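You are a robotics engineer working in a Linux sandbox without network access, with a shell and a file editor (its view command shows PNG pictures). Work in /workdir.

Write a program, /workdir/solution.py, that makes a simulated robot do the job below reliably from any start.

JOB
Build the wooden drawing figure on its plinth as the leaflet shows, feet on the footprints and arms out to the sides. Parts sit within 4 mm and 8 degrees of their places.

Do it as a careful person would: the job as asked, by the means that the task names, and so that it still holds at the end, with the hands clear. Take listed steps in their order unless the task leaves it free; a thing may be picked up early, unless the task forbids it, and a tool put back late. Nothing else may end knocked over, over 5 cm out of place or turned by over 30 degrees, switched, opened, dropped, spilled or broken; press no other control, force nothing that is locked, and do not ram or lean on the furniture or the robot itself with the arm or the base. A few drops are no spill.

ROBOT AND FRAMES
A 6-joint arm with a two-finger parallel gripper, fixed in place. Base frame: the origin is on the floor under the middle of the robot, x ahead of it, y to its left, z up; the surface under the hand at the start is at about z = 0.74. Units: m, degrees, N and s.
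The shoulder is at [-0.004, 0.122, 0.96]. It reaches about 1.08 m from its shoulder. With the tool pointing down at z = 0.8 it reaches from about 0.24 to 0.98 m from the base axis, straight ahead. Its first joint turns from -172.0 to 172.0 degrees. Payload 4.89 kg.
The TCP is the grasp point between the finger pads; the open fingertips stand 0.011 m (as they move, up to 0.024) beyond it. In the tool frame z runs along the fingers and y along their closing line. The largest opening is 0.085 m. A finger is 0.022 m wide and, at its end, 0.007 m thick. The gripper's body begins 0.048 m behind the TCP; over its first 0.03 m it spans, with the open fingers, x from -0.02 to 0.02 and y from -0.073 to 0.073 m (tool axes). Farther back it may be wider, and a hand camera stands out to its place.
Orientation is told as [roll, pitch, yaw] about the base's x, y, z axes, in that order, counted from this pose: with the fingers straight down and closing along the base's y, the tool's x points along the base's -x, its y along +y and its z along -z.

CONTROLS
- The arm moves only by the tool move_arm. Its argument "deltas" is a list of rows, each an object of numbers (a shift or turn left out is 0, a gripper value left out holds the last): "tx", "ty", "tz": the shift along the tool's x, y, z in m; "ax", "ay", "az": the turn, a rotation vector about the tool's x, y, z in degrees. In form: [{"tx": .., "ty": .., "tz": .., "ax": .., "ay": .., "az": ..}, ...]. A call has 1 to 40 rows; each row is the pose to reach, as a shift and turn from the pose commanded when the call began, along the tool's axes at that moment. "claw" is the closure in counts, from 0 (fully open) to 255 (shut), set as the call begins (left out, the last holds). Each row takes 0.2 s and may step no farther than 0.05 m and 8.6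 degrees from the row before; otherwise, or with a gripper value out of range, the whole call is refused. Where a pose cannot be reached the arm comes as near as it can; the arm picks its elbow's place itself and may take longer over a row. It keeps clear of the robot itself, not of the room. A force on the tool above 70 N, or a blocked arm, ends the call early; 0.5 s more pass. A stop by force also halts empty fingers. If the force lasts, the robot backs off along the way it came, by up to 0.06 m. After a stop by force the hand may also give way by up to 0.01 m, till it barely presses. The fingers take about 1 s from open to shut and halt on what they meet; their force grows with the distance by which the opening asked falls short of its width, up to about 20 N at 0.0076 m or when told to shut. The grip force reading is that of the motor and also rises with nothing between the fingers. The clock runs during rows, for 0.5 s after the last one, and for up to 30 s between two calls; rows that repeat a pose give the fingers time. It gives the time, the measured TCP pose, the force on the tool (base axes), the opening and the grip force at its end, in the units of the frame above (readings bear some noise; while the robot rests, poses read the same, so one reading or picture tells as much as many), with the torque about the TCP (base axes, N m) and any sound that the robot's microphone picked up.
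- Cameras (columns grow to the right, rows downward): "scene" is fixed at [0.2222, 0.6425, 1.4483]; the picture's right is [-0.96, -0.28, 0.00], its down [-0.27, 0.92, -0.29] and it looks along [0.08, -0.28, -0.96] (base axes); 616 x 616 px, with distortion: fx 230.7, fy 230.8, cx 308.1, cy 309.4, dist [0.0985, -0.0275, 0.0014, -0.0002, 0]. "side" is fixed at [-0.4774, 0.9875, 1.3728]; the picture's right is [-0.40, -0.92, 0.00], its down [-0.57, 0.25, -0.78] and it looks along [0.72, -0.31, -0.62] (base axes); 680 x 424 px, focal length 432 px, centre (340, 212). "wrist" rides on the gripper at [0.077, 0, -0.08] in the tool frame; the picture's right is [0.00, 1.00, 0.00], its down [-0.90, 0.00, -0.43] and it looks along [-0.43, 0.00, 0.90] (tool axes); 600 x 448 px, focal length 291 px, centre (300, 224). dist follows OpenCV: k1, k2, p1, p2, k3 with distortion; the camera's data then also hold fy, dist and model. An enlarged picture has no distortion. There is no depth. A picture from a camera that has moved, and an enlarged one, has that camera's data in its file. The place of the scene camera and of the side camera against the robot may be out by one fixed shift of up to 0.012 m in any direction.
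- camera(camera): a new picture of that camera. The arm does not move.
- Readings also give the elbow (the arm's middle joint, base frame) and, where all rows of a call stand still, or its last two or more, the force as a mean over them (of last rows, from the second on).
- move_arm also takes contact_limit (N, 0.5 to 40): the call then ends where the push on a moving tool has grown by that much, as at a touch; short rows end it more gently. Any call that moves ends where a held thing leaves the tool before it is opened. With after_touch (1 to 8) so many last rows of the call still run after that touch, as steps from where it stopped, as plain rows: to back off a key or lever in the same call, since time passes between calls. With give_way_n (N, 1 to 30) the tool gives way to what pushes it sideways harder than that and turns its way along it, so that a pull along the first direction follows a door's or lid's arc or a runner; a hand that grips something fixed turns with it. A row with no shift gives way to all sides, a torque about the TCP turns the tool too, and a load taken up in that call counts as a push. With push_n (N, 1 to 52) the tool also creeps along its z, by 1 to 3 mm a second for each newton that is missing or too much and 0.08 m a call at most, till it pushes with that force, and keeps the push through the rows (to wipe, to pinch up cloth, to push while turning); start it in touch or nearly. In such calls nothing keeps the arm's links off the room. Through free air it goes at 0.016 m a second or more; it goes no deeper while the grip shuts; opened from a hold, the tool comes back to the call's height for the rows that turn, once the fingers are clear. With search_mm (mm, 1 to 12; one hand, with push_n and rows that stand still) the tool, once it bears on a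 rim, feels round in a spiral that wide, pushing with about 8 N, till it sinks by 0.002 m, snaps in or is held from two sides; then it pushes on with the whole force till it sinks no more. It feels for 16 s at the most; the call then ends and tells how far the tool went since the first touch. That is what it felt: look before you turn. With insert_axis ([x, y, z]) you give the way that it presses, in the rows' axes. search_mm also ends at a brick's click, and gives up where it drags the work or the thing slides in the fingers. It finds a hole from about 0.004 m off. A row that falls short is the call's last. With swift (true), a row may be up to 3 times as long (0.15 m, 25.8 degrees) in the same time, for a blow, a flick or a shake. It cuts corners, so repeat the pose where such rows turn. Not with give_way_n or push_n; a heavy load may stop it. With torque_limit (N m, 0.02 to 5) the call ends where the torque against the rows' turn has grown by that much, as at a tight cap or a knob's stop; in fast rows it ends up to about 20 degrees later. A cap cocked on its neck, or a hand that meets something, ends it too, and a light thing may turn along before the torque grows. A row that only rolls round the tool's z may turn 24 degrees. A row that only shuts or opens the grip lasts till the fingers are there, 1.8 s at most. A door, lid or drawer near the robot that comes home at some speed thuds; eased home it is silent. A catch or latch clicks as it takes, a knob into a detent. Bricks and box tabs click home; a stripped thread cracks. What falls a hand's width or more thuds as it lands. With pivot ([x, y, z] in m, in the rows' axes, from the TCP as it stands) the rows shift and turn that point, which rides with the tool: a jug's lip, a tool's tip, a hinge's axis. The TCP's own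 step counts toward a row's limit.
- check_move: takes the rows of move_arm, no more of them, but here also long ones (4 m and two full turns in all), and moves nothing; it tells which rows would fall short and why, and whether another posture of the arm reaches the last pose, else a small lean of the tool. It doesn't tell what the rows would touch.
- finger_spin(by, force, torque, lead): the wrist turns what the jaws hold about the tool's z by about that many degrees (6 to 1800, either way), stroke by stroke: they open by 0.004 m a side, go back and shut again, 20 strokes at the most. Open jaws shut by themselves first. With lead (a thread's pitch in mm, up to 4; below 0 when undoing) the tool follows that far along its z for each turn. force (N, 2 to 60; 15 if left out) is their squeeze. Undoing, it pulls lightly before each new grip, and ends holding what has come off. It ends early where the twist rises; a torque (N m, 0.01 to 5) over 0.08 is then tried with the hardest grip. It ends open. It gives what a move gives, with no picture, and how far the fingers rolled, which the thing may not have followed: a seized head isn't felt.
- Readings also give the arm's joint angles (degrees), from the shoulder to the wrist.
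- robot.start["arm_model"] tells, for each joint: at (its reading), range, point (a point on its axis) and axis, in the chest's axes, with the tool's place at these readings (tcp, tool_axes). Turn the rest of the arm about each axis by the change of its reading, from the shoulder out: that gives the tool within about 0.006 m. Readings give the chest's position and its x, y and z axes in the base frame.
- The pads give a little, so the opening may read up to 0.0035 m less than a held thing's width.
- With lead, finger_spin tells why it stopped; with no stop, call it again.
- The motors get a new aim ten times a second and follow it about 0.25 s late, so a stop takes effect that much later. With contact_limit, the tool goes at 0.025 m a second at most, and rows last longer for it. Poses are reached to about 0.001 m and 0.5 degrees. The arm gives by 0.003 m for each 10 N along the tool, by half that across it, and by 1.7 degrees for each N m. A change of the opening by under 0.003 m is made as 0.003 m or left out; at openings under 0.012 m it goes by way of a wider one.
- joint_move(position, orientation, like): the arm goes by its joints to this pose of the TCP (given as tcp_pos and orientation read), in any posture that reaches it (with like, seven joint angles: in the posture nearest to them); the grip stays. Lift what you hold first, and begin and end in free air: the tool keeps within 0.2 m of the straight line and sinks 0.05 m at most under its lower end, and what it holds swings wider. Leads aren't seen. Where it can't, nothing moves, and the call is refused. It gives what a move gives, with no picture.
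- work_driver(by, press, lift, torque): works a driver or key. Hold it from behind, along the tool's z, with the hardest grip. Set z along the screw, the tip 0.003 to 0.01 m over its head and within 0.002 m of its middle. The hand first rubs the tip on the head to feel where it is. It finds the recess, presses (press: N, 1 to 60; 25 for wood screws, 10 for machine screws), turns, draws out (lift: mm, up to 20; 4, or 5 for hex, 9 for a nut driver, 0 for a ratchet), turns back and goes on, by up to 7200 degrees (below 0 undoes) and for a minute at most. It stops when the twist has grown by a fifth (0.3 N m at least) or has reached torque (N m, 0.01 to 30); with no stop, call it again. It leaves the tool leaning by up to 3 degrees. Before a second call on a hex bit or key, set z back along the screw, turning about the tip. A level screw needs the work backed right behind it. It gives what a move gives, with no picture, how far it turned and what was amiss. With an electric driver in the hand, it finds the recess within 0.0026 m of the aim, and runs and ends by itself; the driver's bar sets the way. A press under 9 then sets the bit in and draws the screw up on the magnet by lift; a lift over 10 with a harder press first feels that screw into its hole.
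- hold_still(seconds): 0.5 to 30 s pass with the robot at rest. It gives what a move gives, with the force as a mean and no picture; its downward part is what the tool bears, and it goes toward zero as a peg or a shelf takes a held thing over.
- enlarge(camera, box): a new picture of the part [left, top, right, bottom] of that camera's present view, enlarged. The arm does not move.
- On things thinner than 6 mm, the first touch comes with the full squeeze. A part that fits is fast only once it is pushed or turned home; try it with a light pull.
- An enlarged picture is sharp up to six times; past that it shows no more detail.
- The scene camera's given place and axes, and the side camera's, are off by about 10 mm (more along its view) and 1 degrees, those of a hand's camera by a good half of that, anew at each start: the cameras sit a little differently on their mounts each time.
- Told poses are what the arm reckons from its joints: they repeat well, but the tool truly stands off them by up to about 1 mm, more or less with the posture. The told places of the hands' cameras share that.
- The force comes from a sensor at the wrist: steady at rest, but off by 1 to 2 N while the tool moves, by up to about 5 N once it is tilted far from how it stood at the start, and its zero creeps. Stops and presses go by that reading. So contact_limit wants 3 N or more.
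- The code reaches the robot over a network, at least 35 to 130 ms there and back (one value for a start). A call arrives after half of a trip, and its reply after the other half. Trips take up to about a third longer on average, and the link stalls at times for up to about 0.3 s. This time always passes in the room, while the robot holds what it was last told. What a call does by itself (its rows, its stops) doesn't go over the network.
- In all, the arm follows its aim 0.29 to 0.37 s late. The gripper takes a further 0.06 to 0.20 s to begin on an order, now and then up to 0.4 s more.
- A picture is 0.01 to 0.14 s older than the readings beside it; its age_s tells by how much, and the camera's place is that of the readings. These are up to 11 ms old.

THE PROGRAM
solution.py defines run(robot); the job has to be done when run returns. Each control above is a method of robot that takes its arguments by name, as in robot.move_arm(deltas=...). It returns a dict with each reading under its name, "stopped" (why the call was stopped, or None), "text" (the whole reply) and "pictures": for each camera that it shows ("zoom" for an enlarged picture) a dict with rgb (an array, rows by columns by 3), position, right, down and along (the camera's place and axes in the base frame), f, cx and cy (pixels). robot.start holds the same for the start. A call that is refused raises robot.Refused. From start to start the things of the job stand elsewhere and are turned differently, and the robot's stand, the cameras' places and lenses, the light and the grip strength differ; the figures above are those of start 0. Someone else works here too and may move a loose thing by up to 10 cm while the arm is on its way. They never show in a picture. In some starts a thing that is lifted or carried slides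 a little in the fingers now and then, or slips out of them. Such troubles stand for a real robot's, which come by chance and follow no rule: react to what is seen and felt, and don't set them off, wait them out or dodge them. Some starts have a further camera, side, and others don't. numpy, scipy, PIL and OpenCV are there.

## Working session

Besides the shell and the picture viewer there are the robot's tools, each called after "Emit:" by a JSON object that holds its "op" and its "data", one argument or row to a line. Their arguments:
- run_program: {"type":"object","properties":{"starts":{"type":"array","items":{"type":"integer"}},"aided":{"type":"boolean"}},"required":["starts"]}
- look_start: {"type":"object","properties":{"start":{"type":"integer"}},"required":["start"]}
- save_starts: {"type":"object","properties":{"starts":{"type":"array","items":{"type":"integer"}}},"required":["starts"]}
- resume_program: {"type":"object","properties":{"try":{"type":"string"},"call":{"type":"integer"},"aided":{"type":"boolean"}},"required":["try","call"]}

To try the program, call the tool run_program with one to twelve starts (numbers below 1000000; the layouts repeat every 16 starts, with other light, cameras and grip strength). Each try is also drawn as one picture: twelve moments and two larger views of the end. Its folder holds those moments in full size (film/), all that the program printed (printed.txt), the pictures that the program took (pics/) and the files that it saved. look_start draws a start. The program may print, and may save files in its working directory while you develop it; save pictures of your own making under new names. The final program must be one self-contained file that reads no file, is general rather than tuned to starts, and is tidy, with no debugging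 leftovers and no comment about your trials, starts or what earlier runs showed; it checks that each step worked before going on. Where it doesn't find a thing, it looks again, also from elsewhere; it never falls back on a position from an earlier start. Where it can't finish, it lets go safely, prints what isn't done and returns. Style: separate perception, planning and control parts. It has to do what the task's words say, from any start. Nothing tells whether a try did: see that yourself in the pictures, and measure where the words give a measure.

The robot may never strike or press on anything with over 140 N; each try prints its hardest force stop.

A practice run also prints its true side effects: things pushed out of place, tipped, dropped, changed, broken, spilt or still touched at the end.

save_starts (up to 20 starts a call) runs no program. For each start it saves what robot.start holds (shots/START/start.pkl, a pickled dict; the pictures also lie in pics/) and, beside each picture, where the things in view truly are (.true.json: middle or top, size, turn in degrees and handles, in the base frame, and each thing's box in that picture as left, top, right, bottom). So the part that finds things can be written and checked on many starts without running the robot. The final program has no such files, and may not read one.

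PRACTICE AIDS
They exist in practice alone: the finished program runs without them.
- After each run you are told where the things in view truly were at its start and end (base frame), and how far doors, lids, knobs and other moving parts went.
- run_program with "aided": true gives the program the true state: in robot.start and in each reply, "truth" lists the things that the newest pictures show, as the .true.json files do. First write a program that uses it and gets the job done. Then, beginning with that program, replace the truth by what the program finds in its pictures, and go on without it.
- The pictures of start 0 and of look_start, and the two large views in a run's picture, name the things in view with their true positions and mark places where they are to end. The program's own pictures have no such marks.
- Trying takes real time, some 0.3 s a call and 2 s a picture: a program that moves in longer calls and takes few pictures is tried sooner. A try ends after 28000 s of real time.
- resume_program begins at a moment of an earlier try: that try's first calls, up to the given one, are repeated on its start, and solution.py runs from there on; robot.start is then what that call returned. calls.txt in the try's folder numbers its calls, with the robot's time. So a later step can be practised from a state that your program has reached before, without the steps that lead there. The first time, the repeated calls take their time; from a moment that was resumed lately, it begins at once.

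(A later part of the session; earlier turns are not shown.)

```bash
cd /workdir && cat src/f_plan.py src/g_arm.py
```

```text
# ======================================================================================
# Planning, part 3: what is known of the table, and which move comes next
# ======================================================================================

class World:
    def __init__(self, kinematics):
        self.kinematics = kinematics
        self.table = 0.74  # as the task tells it, until it is measured
        self.steps, self.loose, self.leaflet = leaflet_steps(), [], []
        self.fixed, self.spots = np.zeros((2, 0, 3))
        self.top = None  # the corners of the table's top, as far as it has been seen

    @property
    def plinth(self):
        return self.steps[0].thing.pose

    @property
    def figure(self):
        return [step.thing for step in self.steps if step.thing]

    @property
    def open_steps(self):
        return [step for step in self.steps if not step.thing]

    @property
    def missing(self):
        """The shapes of the parts that are still needed and whose places aren't known."""
        wanted = Counter(step.shape for step in self.open_steps) - Counter(thing.shape for thing in self.loose)
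        return list(wanted.elements())

    def things(self, *but):
        return [thing for thing in self.figure + self.loose if thing not in but]

    def space(self, *but):
        return Space(self.kinematics, self.table, self.top, self.fixed, self.things(*but))

    def wary_space(self, *but, turn_of=None):
        """The space for work on the table, with a wide berth round the figure; with turn_of, as it will be at that step."""
        earlier = self.steps[:self.steps.index(turn_of)] if turn_of else []
        figure = self.figure + [Thing(step.shape, step.drawn(self.plinth)) for step in earlier if not step.thing]
        loose = [thing for thing in self.loose if all(step.shape is not thing.shape for step in earlier)]
        skin = np.concatenate([apply(thing.pose, thing.shape.skin(8 * MM)) for thing in figure if thing not in but])
        berth = [skin[skin[:, 2] > self.table + 0.09] + 0.014 * way for way in (X, -X, Y, -Y, Z)]
        return Space(self.kinematics, self.table, self.top, np.concatenate([self.fixed, *berth]),
                     [thing for thing in figure + loose if thing not in but])

    def take_out(self, step):
        """Counts the step, and all that rests on it, as not done."""
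        for other in [step, *self.borne_by(step)]:
            other.thing = None

    def borne_by(self, step):
        """The parts in place that rest on this step's part, directly or not, in the order of the leaflet."""
        borne = []
        for other in self.steps:
            if other.thing and any(parent is step or parent in borne for parent in other.parents):
                borne.append(other)
        return borne

    def linked(self, step):
        """The parts in place that lean together with this step's part."""
        chest = next(other for other in self.steps if other.shape is CHEST)
        upper = [chest, *self.borne_by(chest)]
        return upper if step in upper else [step]


class Planner:
    def __init__(self, world):
        self.world = world
        self.within_reach = {}  # parts that the growing figure won't wall in, with the poses that this holds for
        self.failed = []  # tool poses at which a grasp went wrong
        self.daring = False  # whether grasps may do without the wide berth round the figure

    def next_move(self, step):
        """The move that does the step, or else one that prepares it, or None."""
        things = [thing for thing in self.world.loose if thing.shape is step.shape]
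        plans = (self.fitting, self.staging, self.clearing, self.pushing)
        for self.daring, plan in itertools.product((False, True), plans):
            moves = [move for move in (plan(thing, step) for thing in things) if move]
            if moves:
                return min(moves, key=lambda move: move.cost)
        return None

    def early_move(self, step):
        """A move that brings out a part before the figure walls it in, or None."""
        self.daring = False
        for thing in self.world.loose:
            if thing.shape is not step.shape and gap(self.within_reach.get(thing, np.eye(4)), thing.pose)[0] > 0.005:
                if not self.stays_in_reach(thing) and (move := self.staging(thing)):
                    return move
                self.within_reach[thing] = thing.pose
        return None

    def stays_in_reach(self, thing):
        last_turn = [step for step in self.world.steps if step.shape is thing.shape][-1]
        picks = picks_of(self.world.wary_space(thing, turn_of=last_turn), thing, thing.upright)
        return bool(picks) and picks[0][0] < (2.5 if thing.upright else 4.0)

    def again(self, move, like):
        """The move planned anew for its part's present pose, with the tool as near as may be to the given pose."""
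        move = (self.fitting if move.step else self.staging)(move.thing, move.step, like)
        if move is None:
            raise Trouble("the part can't be taken as planned")
        return move

    def space_round(self, thing, *but):
        on_figure = thing.middle[2] > self.world.table + 0.09
        return self.world.space(*but) if on_figure or self.daring else self.world.wary_space(*but)

    def failure_cost(self, tool):
        gaps = (gap(tool, other) for other in self.failed)
        return 1.5 * sum(distance < 0.015 and angle < 20 * DEG for distance, angle in gaps)

    def picks(self, thing, exact, like=None, extra=lambda grasp: 0.0):
        def bias(grasp):
            tool = thing.pose @ grasp.tool
            return extra(grasp) + self.failure_cost(tool) + (0 if like is None else gap(like, tool)[1])

        return picks_of(self.space_round(thing, thing), thing, exact, bias)

    def fitting(self, thing, step, like=None):
        """The best way to take an upright part straight to its seat, with the camera on the seat's side of the figure."""
        if not thing.upright:
            return None
        plinth = self.world.plinth
        side = np.clip(apply(inverse(plinth), step.drawn(plinth)[:3, 3])[0] / 0.01, -1, 1)

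        def blindness(tool):
            facing = tool[:3, 0] @ plinth[:3, 0]
            return 0.4 * (1 - (facing * side if abs(side) > 0.5 else abs(facing)))

        move = best_move(self.world.space(thing), thing, self.picks(thing, True, like),
                         alike(thing.shape, step.seat(plinth)), blindness)
        return move and replace(move, step=step)

    def staging(self, thing, _=None, like=None, grasp=None):
        """The best way to set a part down in the open, as upright as can be and so that it can be taken on from there."""
        first, as_held = None, [TOOL_DOWN @ grasp.tool[:3, :3].T] if grasp else []
        for rotation in [*ways_up(thing), *as_held]:
            for move in itertools.islice(self.placings(thing, rotation, like, grasp), 8):
                first = first or move
                if self.leads_on(move):
                    return move
            if first and first.goal[2, 2] > 0.9:
                break
        return first

    def placings(self, thing, rotation, like=None, grasp=None):
        """Moves that set a part down with this rotation at various spots and yaws; with a grasp, it is held so."""
        cost = functools.partial(landing_cost, thing, rotation)
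        picks = [(0.0, grasp)] if grasp else self.picks(thing, False, like, cost)
        if not picks or picks[0][0] == np.inf:
            return
        space, spots = self.world.wary_space(thing), list(enumerate(self.open_spots(thing)))
        for some in (spots[:2], spots[2:4], spots[4:]):
            moves = []
            for (rank, spot), yaws in itertools.product(some, np.arange(0, 360, 18).reshape(4, 5) * DEG):
                goals = [stood(thing.shape, turn(Z * yaw) @ rotation, spot) for yaw in yaws]
                move = best_move(space, thing, picks, goals)
                moves += [replace(move, cost=move.cost + 0.3 * rank)] if move else []
            yield from sorted(moves, key=lambda move: move.cost)

    def leads_on(self, move):
        """Whether there is a way for a move onto the table, and a next move from there."""
        shape, grasp = move.thing.shape, move.grasp
        try:
            self.world.space(move.thing).route(*(shifted(pose @ grasp.tool, Z * LIFT) for pose in (move.thing.pose, move.goal)),
                                               grasp.width, Thing(shape, inverse(grasp.tool)))
        except NoWay:
            return False
        moved, world = settled(Thing(shape, move.goal), self.world.table), copy.copy(self.world)
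        world.loose = [thing for thing in world.loose if thing is not move.thing] + [moved]
        then, step = Planner(world), next(iter(world.open_steps), world.steps[0])
        if not moved.upright:
            return any(next(then.placings(moved, rotation), None) for rotation in ways_up(moved) if rotation[2, 2] > 0.9)
        return then.fitting(moved, step) is not None if step.shape is shape else then.stays_in_reach(moved)

    def clearing(self, thing, _=None):
        """A move that takes a neighbour out of the way of a part that can't be grasped."""
        near = [other for other in self.world.loose if other is not thing and gap(other.pose, thing.pose)[0] < 0.16]
        for other in sorted(near, key=lambda other: gap(other.pose, thing.pose)[0]):
            if picks_of(self.space_round(thing, thing, other), thing, False) and (move := self.staging(other)):
                return move
        return None

    def pushing(self, thing, _=None):
        """A push that brings a part that can't be grasped to a place where it can."""
        space, cleared = self.space_round(thing), self.space_round(thing, thing)
        moves = [Move(thing, grasp, goal, cost + grasp.cost + self.failure_cost(thing.pose @ grasp.tool))
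                 for cost, goal in self.push_goals(thing, cleared)
                 for grasp in pushes_of(thing, unit((goal - thing.pose)[:3, 3]), space.floor_under(thing))]
        for move in sorted(moves, key=lambda move: move.cost):
            start, end = thing.pose @ move.grasp.tool, move.goal @ move.grasp.tool
            if (working_cost(space, start, move.grasp) < np.inf and working_cost(cleared, end, move.grasp) < np.inf
                    and all(cleared.clearance(pose, 0) > move.grasp.margin for pose in np.linspace(start, end, 20))):
                return move
        return None

    def push_goals(self, thing, space):
        """Poses that a part can be pushed to in a straight line and taken from, with their costs."""
        low = cKDTree(space.points[space.points[:, 2] < space.table + 0.04, :2])
        for angle, length in itertools.product(np.arange(0, 360, 20) * DEG, (0.06, 0.1)):
            moved = Thing(thing.shape, shifted(thing.pose, heading(angle) * length))
            track = low.query(np.linspace(thing.middle, moved.middle, 12)[:, :2])[0]
            if track.min() > min(track[0], 0.02) - 2 * MM and low.query(moved.points[:, :2])[0].min() > 0.008:
                astray = np.linalg.norm((self.world.spots - moved.middle)[:, :2], axis=1).min()
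                for cost, _ in picks_of(space, settled(moved, space.table), False)[:1]:
                    yield 0.3 * cost + astray / 0.05, moved.pose

    def open_spots(self, thing):
        """A few places with room round them, far from the table's edge and within easy reach, the best first."""
        world = self.world
        taken = np.concatenate([world.fixed, *(other.points for other in world.things(thing))])
        room = cKDTree(taken[:, :2]).query(world.spots[:, :2])[0]
        radius, from_figure, way = (np.linalg.norm(world.spots[:, :2] - point[:2], axis=1)
                                    for point in (world.kinematics.base, world.plinth[:3, 3], thing.middle))
        merit = (np.minimum(room, 0.1) + 0.5 * np.minimum(inset(world.spots[:, :2], world.top), 0.25)
                 - 0.1 * from_figure - 0.05 * way - 0.5 * np.maximum(np.abs(radius - 0.65) - 0.15, 0))
        merit[(room < 0.055) | (from_figure < 0.17) | (way < 0.04)] = -np.inf
        chosen = []
        for index in np.argsort(-merit)[:np.isfinite(merit).sum()]:
            if len(chosen) < 7 and all(np.linalg.norm(world.spots[index] - spot) > 0.07 for spot in chosen):
                chosen.append(world.spots[index])
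        return chosen


def ways_up(thing):
    """The rotations to set a part down in, the most wanted first. A squat part rights itself from a lean."""
    down = -thing.pose[2, :3]
    if thing.shape.squat and not thing.upright:
        yield turn(unit(np.cross(down, -Z)) * 20 * DEG)
    yield np.eye(3)
    if down[2] > 0.5:
        yield from (rest[:3, :3] for rest in thing.shape.rests if abs(rest[2, 2]) < 0.3)
    if not thing.upright:
        yield thing.pose[:3, :3]


# ======================================================================================
# Control, part 1: the arm, the fingers and the wrist camera
# ======================================================================================

class Arm:
    def __init__(self, robot):
        self.robot, self.reading = robot, robot.start
        self.lens = robot.start["pictures"]["wrist"]
        self.mount, self.white = np.eye(4), (0.0, 0.0, 0.0)
        self.aim = self.pose
        self.load = None  # the held thing, in the tool frame
        self.grasp = None

    @property
    def pose(self):
        rotation = Rotation.from_euler("xyz", self.reading["orientation"], degrees=True).as_matrix()
        return pose_of(self.reading["tcp_pos"], rotation @ TOOL_DOWN)

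    @property
    def opening(self):
        return max(self.reading["opening"], 0.0)

    @property
    def held(self):
        return self.load and Thing(self.load.shape, self.pose @ self.load.pose)

    @property
    def force(self):
        return np.array(self.reading.get("mean force", self.reading["contact_force"]))

    def send(self, poses, rest, **options):
        """One call through the poses; tells whether it ran to its end."""
        back, rows = inverse(self.aim), []
        for pose in poses:
            step = back @ pose
            values = np.r_[step[:3, 3], turn_vector(step[:3, :3]) / DEG]
            rows.append(dict(zip(("tx", "ty", "tz", "ax", "ay", "az"), map(float, values))))
        try:
            self.reading = self.robot.move_arm(deltas=rows + rows[-1:] * rest, **options)
        except self.robot.Refused as refusal:
            self.aim = self.pose
            raise Trouble(f"a move was refused: {refusal}")
        self.reckon(poses[-1])
        if self.load and (self.opening < 0.003 or "left the tool" in (self.reading["stopped"] or "")):
            name, self.load = self.load.shape.name, None
            raise Trouble(f"the {name} slipped out of the fingers")
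        return not self.reading["stopped"] and gap(self.pose, poses[-1])[0] < 0.012

    def reckon(self, asked):
        """Keeps track of the commanded pose. The arm follows it in coarse steps, so readings correct it only slowly."""
        distance, angle = gap(asked, self.pose)
        if self.reading["stopped"] or distance > 0.012:
            self.aim = self.pose
        elif np.linalg.norm(self.force) > 3:
            self.aim = asked
        else:
            error = inverse(asked) @ self.pose
            self.aim = asked @ pose_of(error[:3, 3] * max(0.15, 1 - 1.0 * MM / (distance + 1e-9)),
                                       turn(turn_vector(error[:3, :3]) * max(0.08, 1 - 0.5 * DEG / (angle + 1e-9))))

    def follow(self, way, rest=2, **options):
        """Runs along a finely drawn way, more slowly with a part in the fingers."""
        poses, last, stride = [], self.aim, 0.024 if self.load else 0.042
        for pose, following in zip(way, way[1:]):
            distance, angle = gap(last, following)
            if distance > min(0.02 + 0.01 * len(poses), stride) or angle > 7.6 * DEG:
                poses.append(pose)
                last = pose
        poses.append(way[-1])
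        while poses:
            some = list(itertools.takewhile(lambda pose: gap(self.aim, pose)[1] < 165 * DEG, poses[:36]))
            poses = poses[len(some):]
            if not self.send(some, 0 if poses else rest, **options):
                if self.reading["stopped"]:
                    raise Trouble(f"the arm was stopped on its way ({self.reading['stopped']})")
                raise NoWay("the arm fell short")

    def slide(self, goal, stride=0.02, rest=2, **options):
        """A straight move; tells whether it ran to its end."""
        start = self.aim
        distance, angle = gap(start, goal)
        count = int(np.clip(max(distance / stride, angle / (5 * DEG)), 0, 35)) + 1
        spin = turn_vector(goal[:3, :3] @ start[:3, :3].T)
        return self.send([pose_of(start[:3, 3] + share * (goal - start)[:3, 3], turn(share * spin) @ start[:3, :3])
                          for share in np.arange(1, count + 1) / count], rest, **options)

    @staticmethod
    def claw_for(opening):
        return int(np.clip(round((0.0853 - opening) / 0.000334), 0, 255))

    def set_fingers(self, opening):
        self.send([self.aim], 2, claw=self.claw_for(opening))

    def grip(self, thing, grasp):
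        """Shuts the fingers on a thing; tells whether they stopped at its width."""
        load = Thing(thing.shape, inverse(self.pose) @ thing.pose)
        self.set_fingers(0)
        if abs(self.opening - grasp.width + 0.0005) < 0.003:
            self.load, self.grasp = load, grasp
        return self.load is not None

    def release(self, grasp):
        self.load = None
        self.set_fingers(grasp.opening)

    def look(self, points=None, margin=1.15):
        """A picture from the wrist, enlarged round the points if there are any."""
        tool = self.pose
        whole = View(self.lens, tool, self.mount)
        pixels = np.array([(0, 0), whole.size]) if points is None else np.clip(whole.project(points) + 0.5, 0, whole.size)
        low, high = pixels.min(0), pixels.max(0)
        half = np.clip(np.max((high - low + 12) / whole.size) * margin, 0.17, 0.999) * whole.size / 2
        middle = np.clip((low + high) / 2, half + 0.01, whole.size - half - 0.01)
        box = [float(value) for value in np.r_[middle - half, middle + half]]
        screens = [Thing(hand_shape(round(self.opening, 3)), tool)] + [self.held] * bool(self.load)
        view = View(self.robot.enlarge(camera="wrist", box=box)["pictures"]["zoom"], tool, self.mount, screens)
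        view.white = self.white
        return view
```

```bash
cd /workdir && cat src/f_grasps.py; cat src/b_shapes.py
```

```text
# ======================================================================================
# Planning, part 2: grasps, and moves from one pose of a part to another
# ======================================================================================

@dataclass
class Grip:
    """Where pads can pinch a part (mm): round a point, along an axis or, without one, any way across z."""
    point: tuple
    width: float
    axis: np.ndarray = None
    depth: float = 4.0  # how far the fingertips should pass the point
    exact: bool = False  # whether it holds the part truly enough to set it on a peg


GRIPS = {
    FOOT: [Grip((0, -10, 11), 42.1, Y, 8, True), Grip((0, -20, 11), 20.9, X, 8), Grip((0, 0, 18), 14.9),
           Grip((0, -20, 6.8), 13.6, Z, 6), Grip((0, -10, 13), 42.1, Y)],
    SHIN: [Grip((0, 0, 36), 18.3, None, 7, True), Grip((0, 0, 35.1), 70.3, Z, 5), Grip((0, 0, 54.3), 16.8),
           Grip((0, 0, 10), 14.6)],
    THIGH: [Grip((0, 0, 42), 24.0, None, 9, True), Grip((0, 0, 39), 78.1, Z, 5), Grip((0, 0, 60.6), 20.8),
            Grip((0, 0, 12), 18.9)],
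    PELVIS: [Grip((0, 0, 12.5), 32.6, Y, 8, True), Grip((0, 0, 12.5), 54.0, X, 8), Grip((0, 0, 36.5), 22.8),
             Grip((0, 0, 27), 53.9, Z, 5)],
    CHEST: [Grip((0, 0, 46.2), 33.2, Y, 18, True), Grip((0, 0, 24), 44.0, X), Grip((0, 0, 62.5), 14.7),
            Grip((0, 0, 38.8), 77.7, Z, 5), Grip((-37, 0, 34), 15.7, Y), Grip((37, 0, 34), 15.7, Y)],
    HEAD: [Grip((0, 0, 22), 29.3, None, 8, True), Grip((0, 0, 20), 40.0, Z, 5)],
    UPPER_ARM: [Grip((25, 0, 8.8), 16.1, Y, 6.3, True), Grip((24.8, 0, 8.3), 69.2, X, 5.5), Grip((25, 0, 8.8), 16.1, Z, 5),
                Grip((0, 0, 8.8), 19.5, Y, 5), Grip((51, 0, 7.8), 16.8, Y, 5)],
    FOREARM: [Grip((0, 0, 56.5), 9.0, Y, 8, True), Grip((0, 0, 13), 15.8, None, 7, True),
              Grip((0, 0, 24), 15.2, None, 5), Grip((0, 0, 35.1), 70.3, Z, 4), Grip((0, 0, 57), 15.9, X, 2.5)],
}
LEANS = np.outer([0, 10, 20, 30, 38, 45, 52, 58, 64, 70], (1, -1)).ravel()[1:] * DEG
LEAN_COST = 1 / (40 * DEG)
STAND_OFF = 0.05
LIFT = 0.03
FLOOR_GAP = 2.2 * MM  # under the fingertips


@dataclass(eq=False)
class Grasp:
    tool: np.ndarray  # in the part's frame
    width: float  # 0 for a push with shut fingers
    cost: float
    cramped: bool = False  # whether it is for a part that is hemmed in

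    @property
    def opening(self):
        return self.width and min(self.width + (0.006 if self.cramped else 0.013), WIDEST)

    @property
    def margin(self):
        return 1.2 * MM if self.cramped else Space.TIGHT

    def bottom(self, tool):
        """The height of the hand's lowest point, shut on the part or opened."""
        return min(hand_bottom(tool, opening) for opening in (self.width, self.opening))


@dataclass
class Move:
    thing: Thing
    grasp: Grasp
    goal: np.ndarray
    cost: float
    step: Step = None  # the step that the move does; without one it sets the part down on the table


def backed_off(tool, distance=STAND_OFF):
    return tool @ pose_of((0, 0, -distance))


def closing_lines(grip, down):
    """The grip's closing lines that lie about level, in the part's frame."""
    if grip.axis is not None:
        return [grip.axis, -grip.axis] if abs(grip.axis @ down) < 0.65 else []
    if abs(down[2]) > 0.95:
        return [heading(angle) for angle in np.arange(0, 360, 15) * DEG]
    return [unit(np.cross(Z, down)), unit(np.cross(down, Z))]


def fits_hand(shape, grasp):
    """Whether the pads meet the part at the grip, and nothing else of the hand meets it."""
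    local = apply(inverse(grasp.tool), shape.skin(1.5 * MM))
    between = (np.abs(local[:, 0]) < 0.012) & (local[:, 2] < fingertips(grasp.width) + MM)
    return (np.abs(local[between, 1]).max() < grasp.width / 2 + 1.0 * MM
            and box_clearance(local, finger_boxes(grasp.width)[1:]) > 2 * MM)


def grasps_of(thing, exact):
    """For each way to come at a thing, the grasps that differ in where the pads meet it and how wide they open."""
    down = -thing.pose[2, :3]
    for rank, grip in enumerate(GRIPS[thing.shape]):
        width = grip.width * MM
        pads = [(grip.depth, 0)] + [(min(grip.depth, depth), aside)
                                    for depth, aside in ((5, 0), (4.5, 4), (4.5, -4), (3.2, 6), (3.2, -6), (3.2, 8), (3.2, -8))]
        leans = LEANS[:7] if exact else LEANS[:13] if thing.upright else LEANS
        for y, lean in itertools.product(closing_lines(grip, down) if grip.exact or not exact else (), leans):
            z = turn(y * lean) @ unit(down - (down @ y) * y)
            frame = pose_of(np.array(grip.point) * MM, np.c_[np.cross(y, z), y, z])
            cost = abs(lean) / (20 * DEG) + 1.3 * min(rank, 2)
            yield [Grasp(frame @ pose_of((aside * MM, 0, depth * MM - fingertips(width))), width,
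                         cost + 0.1 * abs(aside) + 0.5 * (depth < grip.depth) + 1.5 * cramped, cramped)
                   for cramped in (False, True) for depth, aside in pads]


def pushes_of(thing, way, floor):
    """Places for the shut fingers behind a thing, to push it along a level way."""
    side, points = np.cross(Z, way), apply(thing.pose, thing.shape.skin(4 * MM)) - thing.middle
    behind = thing.middle + way * (np.min(points[np.abs(points @ side) < 0.016] @ way) - 0.017)
    leans = [(0, 0), *itertools.product((15, 30, 42, 54), range(0, 360, 30))]
    for (lean, bearing), roll, aside in itertools.product(leans, range(0, 360, 45), (0, 4, -4)):
        rotation = turn(heading(bearing * DEG) * lean * DEG) @ turn(Z * roll * DEG) @ TOOL_DOWN
        tool = pose_of(behind + aside * MM * side - fingertips(0) * rotation[:, 2], rotation)
        tool = shifted(tool, Z * (floor + FLOOR_GAP - hand_bottom(tool, 0)))
        yield Grasp(inverse(thing.pose) @ tool, 0.0, lean / 20 + 0.2 * abs(aside), True)


def working_cost(space, tool, grasp):
    """How awkward it is to come to this tool pose along the fingers and to leave it upward; inf if impossible."""
    poses = (tool, backed_off(tool), shifted(tool, Z * LIFT), backed_off(tool, STAND_OFF / 2))
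    if not all(space.kinematics.reaches(pose) for pose in poses):
        return np.inf
    cost = angle_between(tool[:3, 2], -Z) * LEAN_COST
    for pose in poses:
        least = space.clearance(pose, grasp.opening)
        if least < grasp.margin:
            return np.inf
        cost += 0.4 * max(1 - least / 0.012, 0)
    joints = space.kinematics.solve(poses[1])
    return cost + 2 * max(1 - joints[2] / (35 * DEG), 0) + 2 * max(abs(joints[5]) / (150 * DEG) - 1, 0)


def picks_of(space, thing, exact, bias=lambda grasp: 0.0):
    """The grasps that the arm can take the thing with, and their costs, the cheapest first."""
    picks, floor = [], space.floor_under(thing)
    for grasps in grasps_of(thing, exact):
        if not space.kinematics.reaches(thing.pose @ grasps[0].tool):
            continue
        options = [(grasp.cost + bias(grasp), grasp) for grasp in grasps
                   if hand_bottom(thing.pose @ grasp.tool, grasp.width) > floor + FLOOR_GAP]
        for cost, grasp in sorted(options, key=lambda option: option[0]):
            cost += working_cost(space, thing.pose @ grasp.tool, grasp) if cost < np.inf else 0
            if cost < np.inf and fits_hand(thing.shape, grasp):
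                picks.append((cost, grasp))
                break
    return sorted(picks, key=lambda pick: pick[0])[:120]


def fall_height(table, goal, grasp):
    """How far over its goal a part has to be let go for the fingertips to stay off the table."""
    return max(table + FLOOR_GAP - grasp.bottom(goal @ grasp.tool), 0)


def landing_cost(thing, rotation, grasp):
    """How risky it is to let a part go on the table with this rotation: only a squat one may fall a little."""
    goal = Thing(thing.shape, stood(thing.shape, rotation, (0, 0, 0)))
    if (goal.pose @ grasp.tool)[2, 2] > -0.3:
        return np.inf
    fall = fall_height(0, goal.pose, grasp)
    return fall / (2.5 * MM) if fall <= (10 * MM if goal.middle[2] < 0.02 else 0) else np.inf


def settled(thing, table):
    """A part as it comes to rest on the table when it is left to itself: in the nearest way that it can."""
    shape, up = thing.shape, thing.pose[2, :3]
    nearest = max((pose[2, :3] for rest in shape.rests for pose in alike(shape, rest)), key=lambda other: other @ up)
    return Thing(shape, stood(shape, thing.pose[:3, :3] @ swing(nearest, up), np.array((*thing.middle[:2], table))))


def best_move(space, thing, picks, goals, extra=lambda tool: 0.0):
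    """The cheapest way to take the thing to one of the goals in one grasp, or None."""
    options = [(cost + extra(tool), angle_between(tool[:3, 2], -Z) * LEAN_COST, grasp, goal)
               for cost, grasp in picks for goal in goals for tool in [goal @ grasp.tool]]
    best = Move(thing, None, None, np.inf)
    for cost, least, grasp, goal in sorted(options, key=lambda option: option[0] + option[1])[:1000]:
        if cost + least >= best.cost - 0.02:
            break
        goal = shifted(goal, Z * fall_height(space.table, goal, grasp))
        cost += working_cost(space, goal @ grasp.tool, grasp)
        if cost < best.cost:
            best = Move(thing, grasp, goal, cost)
    return best if best.grasp else None


def share_in_sight(tool, points, screens):
    """The share of the points that the wrist camera sees past things that ride with the tool."""
    local = apply(inverse(tool), points)
    ahead = apply(inverse(CAMERA_ON_TOOL), local)
    seen = np.all(np.abs(ahead[:, :2]) < ahead[:, 2:] * (0.95, 0.7), 1)
    for screen in screens:
        eye, targets = (apply(inverse(screen.pose), some) for some in (CAMERA_ON_TOOL[:3, 3], local))
        for piece in screen.shape.pieces:
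            seen &= ~piece.hides(eye, targets, MM)
    return seen.mean()


def viewpoints(space, hover, points, opening, load=None):
    """Tool poses round a hovering one from which the camera sees the points from two sides."""
    screens, chosen = [Thing(hand_shape(round(opening, 3)), np.eye(4))] + [load] * bool(load), []
    points = points[::len(points) // 60 + 1]
    for side in (1, -1):
        poses = [hover @ pose_of((x, side * y, z)) for z in (0, -0.02, -0.045, -0.075) for x, y in
                 ((-0.045, 0.04), (-0.02, 0.045), (0, 0.045), (-0.06, 0.015), (-0.07, 0.05), (0, 0.065), (0, 0.025),
                  (0.02, 0.03), (0, 0))]
        poses.sort(key=lambda pose: -min(share_in_sight(pose, points, screens), 0.8))
        chosen += itertools.islice((pose for pose in poses if space.clearance(pose, opening, load) > 0.01
                                    and all(gap(pose, other)[0] > 0.03 for other in chosen)), 1)
    return chosen if len(chosen) > 1 else chosen + [hover]


def looking_at(point, distance, bearing, lean=0.0):
    """The tool pose whose camera looks at a point, along a bearing, with the fingers leaning that way."""
    rotation = turn(Z * bearing) @ turn(Y * -lean) @ TOOL_DOWN
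    camera = pose_of(rotation=rotation) @ CAMERA_ON_TOOL
    return pose_of(np.asarray(point) - distance * camera[:3, 2] - camera[:3, 3], rotation)


def outward_bearing(kinematics, point):
    """The bearing of the camera's view of a point when the wrist is not rolled."""
    return np.arctan2(*(point - kinematics.base)[1::-1]) - 12 * DEG


def calibration_poses(kinematics, point):
    """Near views of a low point with the wrist rolled and leaning in different ways, the fingers above all parts."""
    outward = outward_bearing(kinematics, point)
    return [looking_at(point, distance, outward + turned * DEG, lean * DEG)
            for distance, turned, lean in ((0.24, 130, 0), (0.24, 40, 0), (0.35, 0, 25), (0.24, -40, 0), (0.24, -130, 0))]


def ring_round(kinematics, point, height, count):
    """Tool poses at a height over the point that look at it from all sides."""
    poses = []
    for turned, lean in zip(np.linspace(-150, 150, count) * DEG, itertools.cycle((3 * DEG, 13 * DEG))):
        pose = looking_at(point, (height + 0.08) / np.cos(25 * DEG + lean), outward_bearing(kinematics, point) + turned, lean)
        poses.append(kinematics.nearest_reached(pose_of((*pose[:2, 3], point[2] + height), pose[:3, :3])))
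    return [pose for pose in poses if pose is not None]


# ======================================================================================
# The kit. Each shape is a union of convex pieces, given in mm. Its origin is the middle
# of its underside at the socket, z is up, and +y points to the figure's back.
# ======================================================================================

PEG_LENGTH = 10.2 * MM
PEG_RADIUS = 3.0 * MM


def loft(sections, x=0.0, y=0.0, sides=40):
    """Points of stacked ellipses (z, half width[, half depth])."""
    a = np.arange(sides) * 2 * np.pi / sides
    return np.concatenate([np.c_[x + s[1] * np.cos(a), y + s[-1] * np.sin(a), np.full(sides, s[0])]
                           for s in sections])


def ball(centre, radius, bottom, top, x=0.0):
    a = np.linspace(*np.arcsin(np.clip((np.array([bottom, top]) - centre) / radius, -1, 1)), 8)
    return loft(list(zip(centre + radius * np.sin(a), radius * np.cos(a))), x)


def peg(z, x=0.0, y=0.0):
    return loft([(z, 2.95), (z + 8.9, 2.95), (z + 10.1, 1.8)], x, y, 20)


def slab(width, length, corner, heights, x=0.0, y=0.0):
    a = np.linspace(0, np.pi / 2, 6)
    return np.array([(x + sx * (width / 2 - corner + corner * np.cos(t)),
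                      y + sy * (length / 2 - corner + corner * np.sin(t)), z)
                     for sx in (-1, 1) for sy in (-1, 1) for t in a for z in heights])


class Piece:
    """A convex solid, with the look that it has against its surroundings."""

    def __init__(self, points, look="wood"):
        hull = ConvexHull(np.asarray(points, float) * MM)
        self.points = hull.points[hull.vertices]
        self.faces = hull.points[hull.simplices]
        self.planes = np.unique(hull.equations.round(5), axis=0)
        self.look = look

    def depth(self, points):
        """How far points lie inside; negative outside."""
        return -(points @ self.planes[:, :3].T + self.planes[:, 3]).max(1)

    def hides(self, eye, points, margin):
        """Whether the piece, grown by the margin, stands between the eye and each point."""
        near = self.planes[:, :3] @ eye + self.planes[:, 3] - margin
        far = points @ self.planes[:, :3].T + self.planes[:, 3] - margin
        share = near / (near - far + 1e-12)
        enter = np.where(near > 0, np.where(far < 0, share, 2.0), 0.0).max(1)
        leave = np.where((near <= 0) & (far > 0), share, 1.0).min(1)
        return enter < leave


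class Shape:
    def __init__(self, name, pieces, symmetry=1, pegs=()):
        self.name = name
        self.pieces = [piece if isinstance(piece, Piece) else Piece(piece) for piece in pieces]
        self.points = np.concatenate([piece.points for piece in self.pieces])
        self.symmetry = symmetry  # equal looks per turn about z; 0 for a round part
        self.pegs = np.array(pegs, float).reshape(-1, 3) * MM

    @functools.lru_cache(maxsize=None)
    def skin(self, spacing):
        """Points all over the surface."""
        faces = np.concatenate([piece.faces for piece in self.pieces])
        count = int(np.linalg.norm(faces - np.roll(faces, 1, 1), axis=2).max() / spacing) + 2
        shares = np.array([(i, j, count - i - j) for i in range(count + 1) for j in range(count + 1 - i)]) / count
        points = (shares @ faces).reshape(-1, 3)
        cells = np.round(points / spacing).astype(np.int64) @ (1, 1 << 12, 1 << 24)
        return points[np.unique(cells, return_index=True)[1]]

    def middle(self):
        """The centre of mass."""
        samples = np.random.default_rng(0).uniform(self.points.min(0), self.points.max(0), (20000, 3))
        inside = samples[np.any([piece.depth(samples) > 0 for piece in self.pieces], 0)]
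        return inside.mean(0) * ((1, 1, 1) if self.symmetry == 1 else Z)

    @property
    def squat(self):
        return self.middle[2] < 20 * MM

    def rests(self):
        """The poses in which the shape can rest on a level floor at the origin, the upright one first."""
        faces = ConvexHull(self.points).equations
        downs, heights = faces[:, :3], -faces[:, 3] - faces[:, :3] @ self.middle
        chosen = [-Z]
        for index in np.argsort(heights):
            down = downs[index]
            lowest = heights[index] <= np.max((self.points - self.middle) @ down_cone(down, 14 * DEG).T, 0).min() + 2e-5
            known = any(angle_between(pose[:3, :3] @ down, other) < 25 * DEG
                        for pose in alike(self, np.eye(4)) for other in chosen)
            if lowest and not known:
                chosen.append(down)
        return [stood(self, swing(down, -Z), (0, 0, 0)) for down in chosen]


def down_cone(down, angle):
    return np.array([swing(Z, down) @ unit(Z + angle * heading(k * 45 * DEG)) for k in range(8)])


def stood(shape, rotation, spot):
    """The pose with this rotation that has the shape's middle over the spot and its lowest point level with it."""
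    return pose_of(spot - np.r_[rotation[:2] @ shape.middle, np.min(shape.points @ rotation[2])], rotation)


def alike(shape, pose):
    """The poses in which a shape looks the same."""
    count = shape.symmetry or 24
    return [pose @ pose_of(rotation=turn(Z * 2 * np.pi * k / count)) for k in range(count)]


FOOT = Shape("foot", [
    [(side * (w - bevel), y + end * bevel, z)
     for w, y, end in ((6.3, 11.0, -1), (8.5, 5.5, 0), (10.45, -20.3, 0), (6.5, -31.1, 1))
     for side in (-1, 1) for z, bevel in ((0, 0.35), (0.35, 0), (13.25, 0), (13.6, 0.35))],
    ball(18.0, 7.45, 13.4, 23.2), peg(23.2)], pegs=[(0, 0, 23.2)])
SHIN = Shape("shin", [
    loft([(0, 6.55), (36.1, 9.15), (50.1, 7.85)]), ball(54.3, 8.4, 50, 60.2), peg(60.2)],
    symmetry=0, pegs=[(0, 0, 60.0)])
THIGH = Shape("thigh", [
    loft([(0, 8.15), (20.7, 10.35), (42.2, 12.0), (56.0, 10.15)]), ball(60.6, 10.4, 55.9, 68.0), peg(68.0)],
    symmetry=0, pegs=[(0, 0, 67.9)])
PELVIS = Shape("pelvis", [
    loft([(0, 26.15, 15.6), (12.5, 27.0, 16.3), (23.5, 24.1, 14.55), (30.9, 16.95, 10.15)]),
    ball(35.7, 11.4, 30.8, 43.8), peg(43.8)], symmetry=2, pegs=[(0, 0, 43.2)])
CHEST = Shape("chest", [
    loft([(0, 14.9, 10.1), (13.6, 18.55, 12.75), (31.0, 23.5, 16.0), (46.4, 24.45, 16.6), (55.9, 19.9, 13.4)]),
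    ball(62.5, 7.35, 55.8, 67.6), peg(67.6), slab(87.4, 15.7, 4.8, (30.8, 37.3)), peg(37.3, -36), peg(37.3, 36)],
    symmetry=2, pegs=[(0, 0, 66.7), (-36, 0, 37.2), (36, 0, 37.2)])
HEAD = Shape("head", [
    loft([(0, 5.6), (4.2, 9.3), (12, 12.65), (21.8, 14.65), (31.6, 13.3), (38.8, 9.0), (40, 3.0)])], symmetry=0)
UPPER_ARM = Shape("upper arm", [
    loft([(0, 6.6), (2, 8.2), (4.5, 9.2), (7.5, 9.88), (10, 9.8), (12.5, 9.2), (15, 7.65), (17, 5.15), (18.35, 1.4)]),
    loft([(6, 5.9), (18.6, 8.15), (32.6, 7.85), (45, 6.3)])[:, ::-1] + (0, 0, 8.85),
    loft([(0, 5.8), (2, 6.95), (4.8, 8.05), (7.8, 8.48), (10.8, 8.1), (13.6, 7.0), (15.55, 5.9)], 51), peg(15.6, 51)],
    pegs=[(51, 0, 15.6)])
FOREARM = Shape("forearm", [
    loft([(0, 6.75), (13.1, 7.9), (46.2, 5.3)]),
    loft([(46.1, 4.7, 2.5), (52.7, 7.75, 4.4), (60.5, 7.95, 4.45), (68.5, 5.05, 2.8), (70.3, 2.1, 1.3)])], symmetry=2)
PLINTH = Shape("plinth", [
    Piece(loft([(0, 60.0), (0.5, 61.3), (1.8, 61.8), (17.5, 61.8), (19.3, 61.1), (20, 59.3)], sides=72), "dark"),
    Piece(slab(22.2, 47.3, 7.3, (20.5, 20.7), -15, -3.4), "light"),
    Piece(slab(22.2, 47.3, 7.3, (20.5, 20.7), 15, -3.4), "light"),
    peg(20.7, -15, 8.15), peg(20.7, 15, 8.15)], pegs=[(-15, 8.15, 20), (15, 8.15, 20)])


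@dataclass(eq=False)
class Thing:
    shape: Shape
    pose: np.ndarray

    @property
    def points(self):
        return apply(self.pose, self.shape.points)

    @property
    def middle(self):
        return apply(self.pose, self.shape.middle)

    @property
    def upright(self):
        return self.pose[2, 2] > np.cos(12 * DEG)

    def turn_from(self, pose):
        """The angle by which the thing is turned from a pose, not counting turns that leave it looking the same."""
        if not self.shape.symmetry:
            return angle_between(self.pose[:3, 2], pose[:3, 2])
        return min(gap(self.pose, other)[1] for other in alike(self.shape, pose))


@dataclass(eq=False)
class Step:
    """A place in the figure: a part that goes down onto pegs (step, number of its peg)."""
    name: str
    shape: Shape
    pegs: list = field(default_factory=list)
    yaw: float = 0.0
    thing: Thing = None

    @property
    def parents(self):
        return [parent for parent, _ in self.pegs]

    def drawn(self, plinth):
        """The part's pose as the leaflet draws it."""
        if not self.pegs:
            return plinth
        seats = [apply(parent.drawn(plinth), parent.shape.pegs[number]) for parent, number in self.pegs]
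        return pose_of(np.mean(seats, 0), turn(Z * (yaw_of(plinth) + self.yaw)))

    @property
    def socket(self):
        """Where the part's origin belongs, on the pegs as they stand now."""
        return np.mean([apply(parent.thing.pose, parent.shape.pegs[number]) for parent, number in self.pegs], 0)

    @property
    def play(self):
        """About how far the part may lean on its peg (radians): the arms' weight tips the parts from the chest up."""
        return {PLINTH: 0.001, FOOT: 0.003, SHIN: 0.008, THIGH: 0.01, PELVIS: 0.01, HEAD: 0.02}.get(self.shape, 0.07)

    def yaw_error(self, plinth):
        count = self.shape.symmetry
        return count and wrap((yaw_of(self.thing.pose) - yaw_of(plinth) - self.yaw) * count) / count

    @property
    def yaw_limit(self):
        return (4 if self.shape in (CHEST, UPPER_ARM) else 8) * DEG

    def seat(self, plinth):
        """The part's pose on the pegs as they stand now."""
        up = np.mean([parent.thing.pose[:3, 2] for parent in self.parents], 0)
        yaw = yaw_of(plinth) + self.yaw
        if len(self.pegs) == 2:
            first, second = (apply(parent.thing.pose, parent.shape.pegs[number]) for parent, number in self.pegs)
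            yaw = np.arctan2(*(second - first)[1::-1])
        return pose_of(self.socket, swing(Z, up) @ turn(Z * yaw))


def leaflet_steps():
    sides = ("right", "left")
    plinth = Step("plinth", PLINTH)
    feet = [Step(f"{side} foot", FOOT, [(plinth, k)]) for k, side in enumerate(sides)]
    shins = [Step(f"{side} shin", SHIN, [(foot, 0)]) for foot, side in zip(feet, sides)]
    thighs = [Step(f"{side} thigh", THIGH, [(shin, 0)]) for shin, side in zip(shins, sides)]
    pelvis = Step("pelvis", PELVIS, [(thigh, 0) for thigh in thighs])
    chest = Step("chest", CHEST, [(pelvis, 0)])
    head = Step("head", HEAD, [(chest, 0)])
    arms = [Step(f"{side} upper arm", UPPER_ARM, [(chest, k + 1)], np.pi * (1 - k)) for k, side in enumerate(sides)]
    forearms = [Step(f"{side} forearm", FOREARM, [(arm, 0)]) for arm, side in zip(arms, sides)]
    return [plinth, *feet, *shins, *thighs, pelvis, chest, head, *arms, *forearms]


# The hand, as boxes in the tool frame: (half width, inner y, outer y, back z, front z), mirrored in y.

CAMERA_ON_TOOL = pose_of((0.077, 0, -0.08), Rotation.from_matrix(
    np.array([[0, 1, 0], [-0.9033, 0, -0.429], [-0.429, 0, 0.9033]]).T).as_matrix())
WIDEST = 0.085


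def fingertips(opening):
    """How far the fingertips stand beyond the TCP."""
    return 0.023 - 0.012 * (max(opening - 0.015, 0) / 0.07) ** 2


def finger_boxes(opening):
    side, tip = opening / 2, fingertips(opening)
    return np.array([(0.011, side, side + 0.007, tip - 0.038, tip),
                     (0.0135, side + 0.005, side + 0.014, tip - 0.045, tip - 0.014),
                     (0.016, side + 0.003, side + 0.024, -0.048, tip - 0.034),
                     (0.02, side + 0.003, min(side + 0.045, 0.068), -0.048, tip - 0.048),
                     (0.02, -0.001, min(side + 0.055, 0.073), -0.08, -0.048)])


@functools.lru_cache(maxsize=None)
def hand_shape(opening):
    return Shape("hand", [[(x, side * y, z) for x in (-half, half) for y in (inner, outer) for z in (back, front)]
                          for half, inner, outer, back, front in finger_boxes(opening) / MM for side in (-1, 1)])


def hand_bottom(tool, opening):
    return np.min(hand_shape(round(opening, 3)).points @ tool[2, :3]) + tool[2, 3]
```

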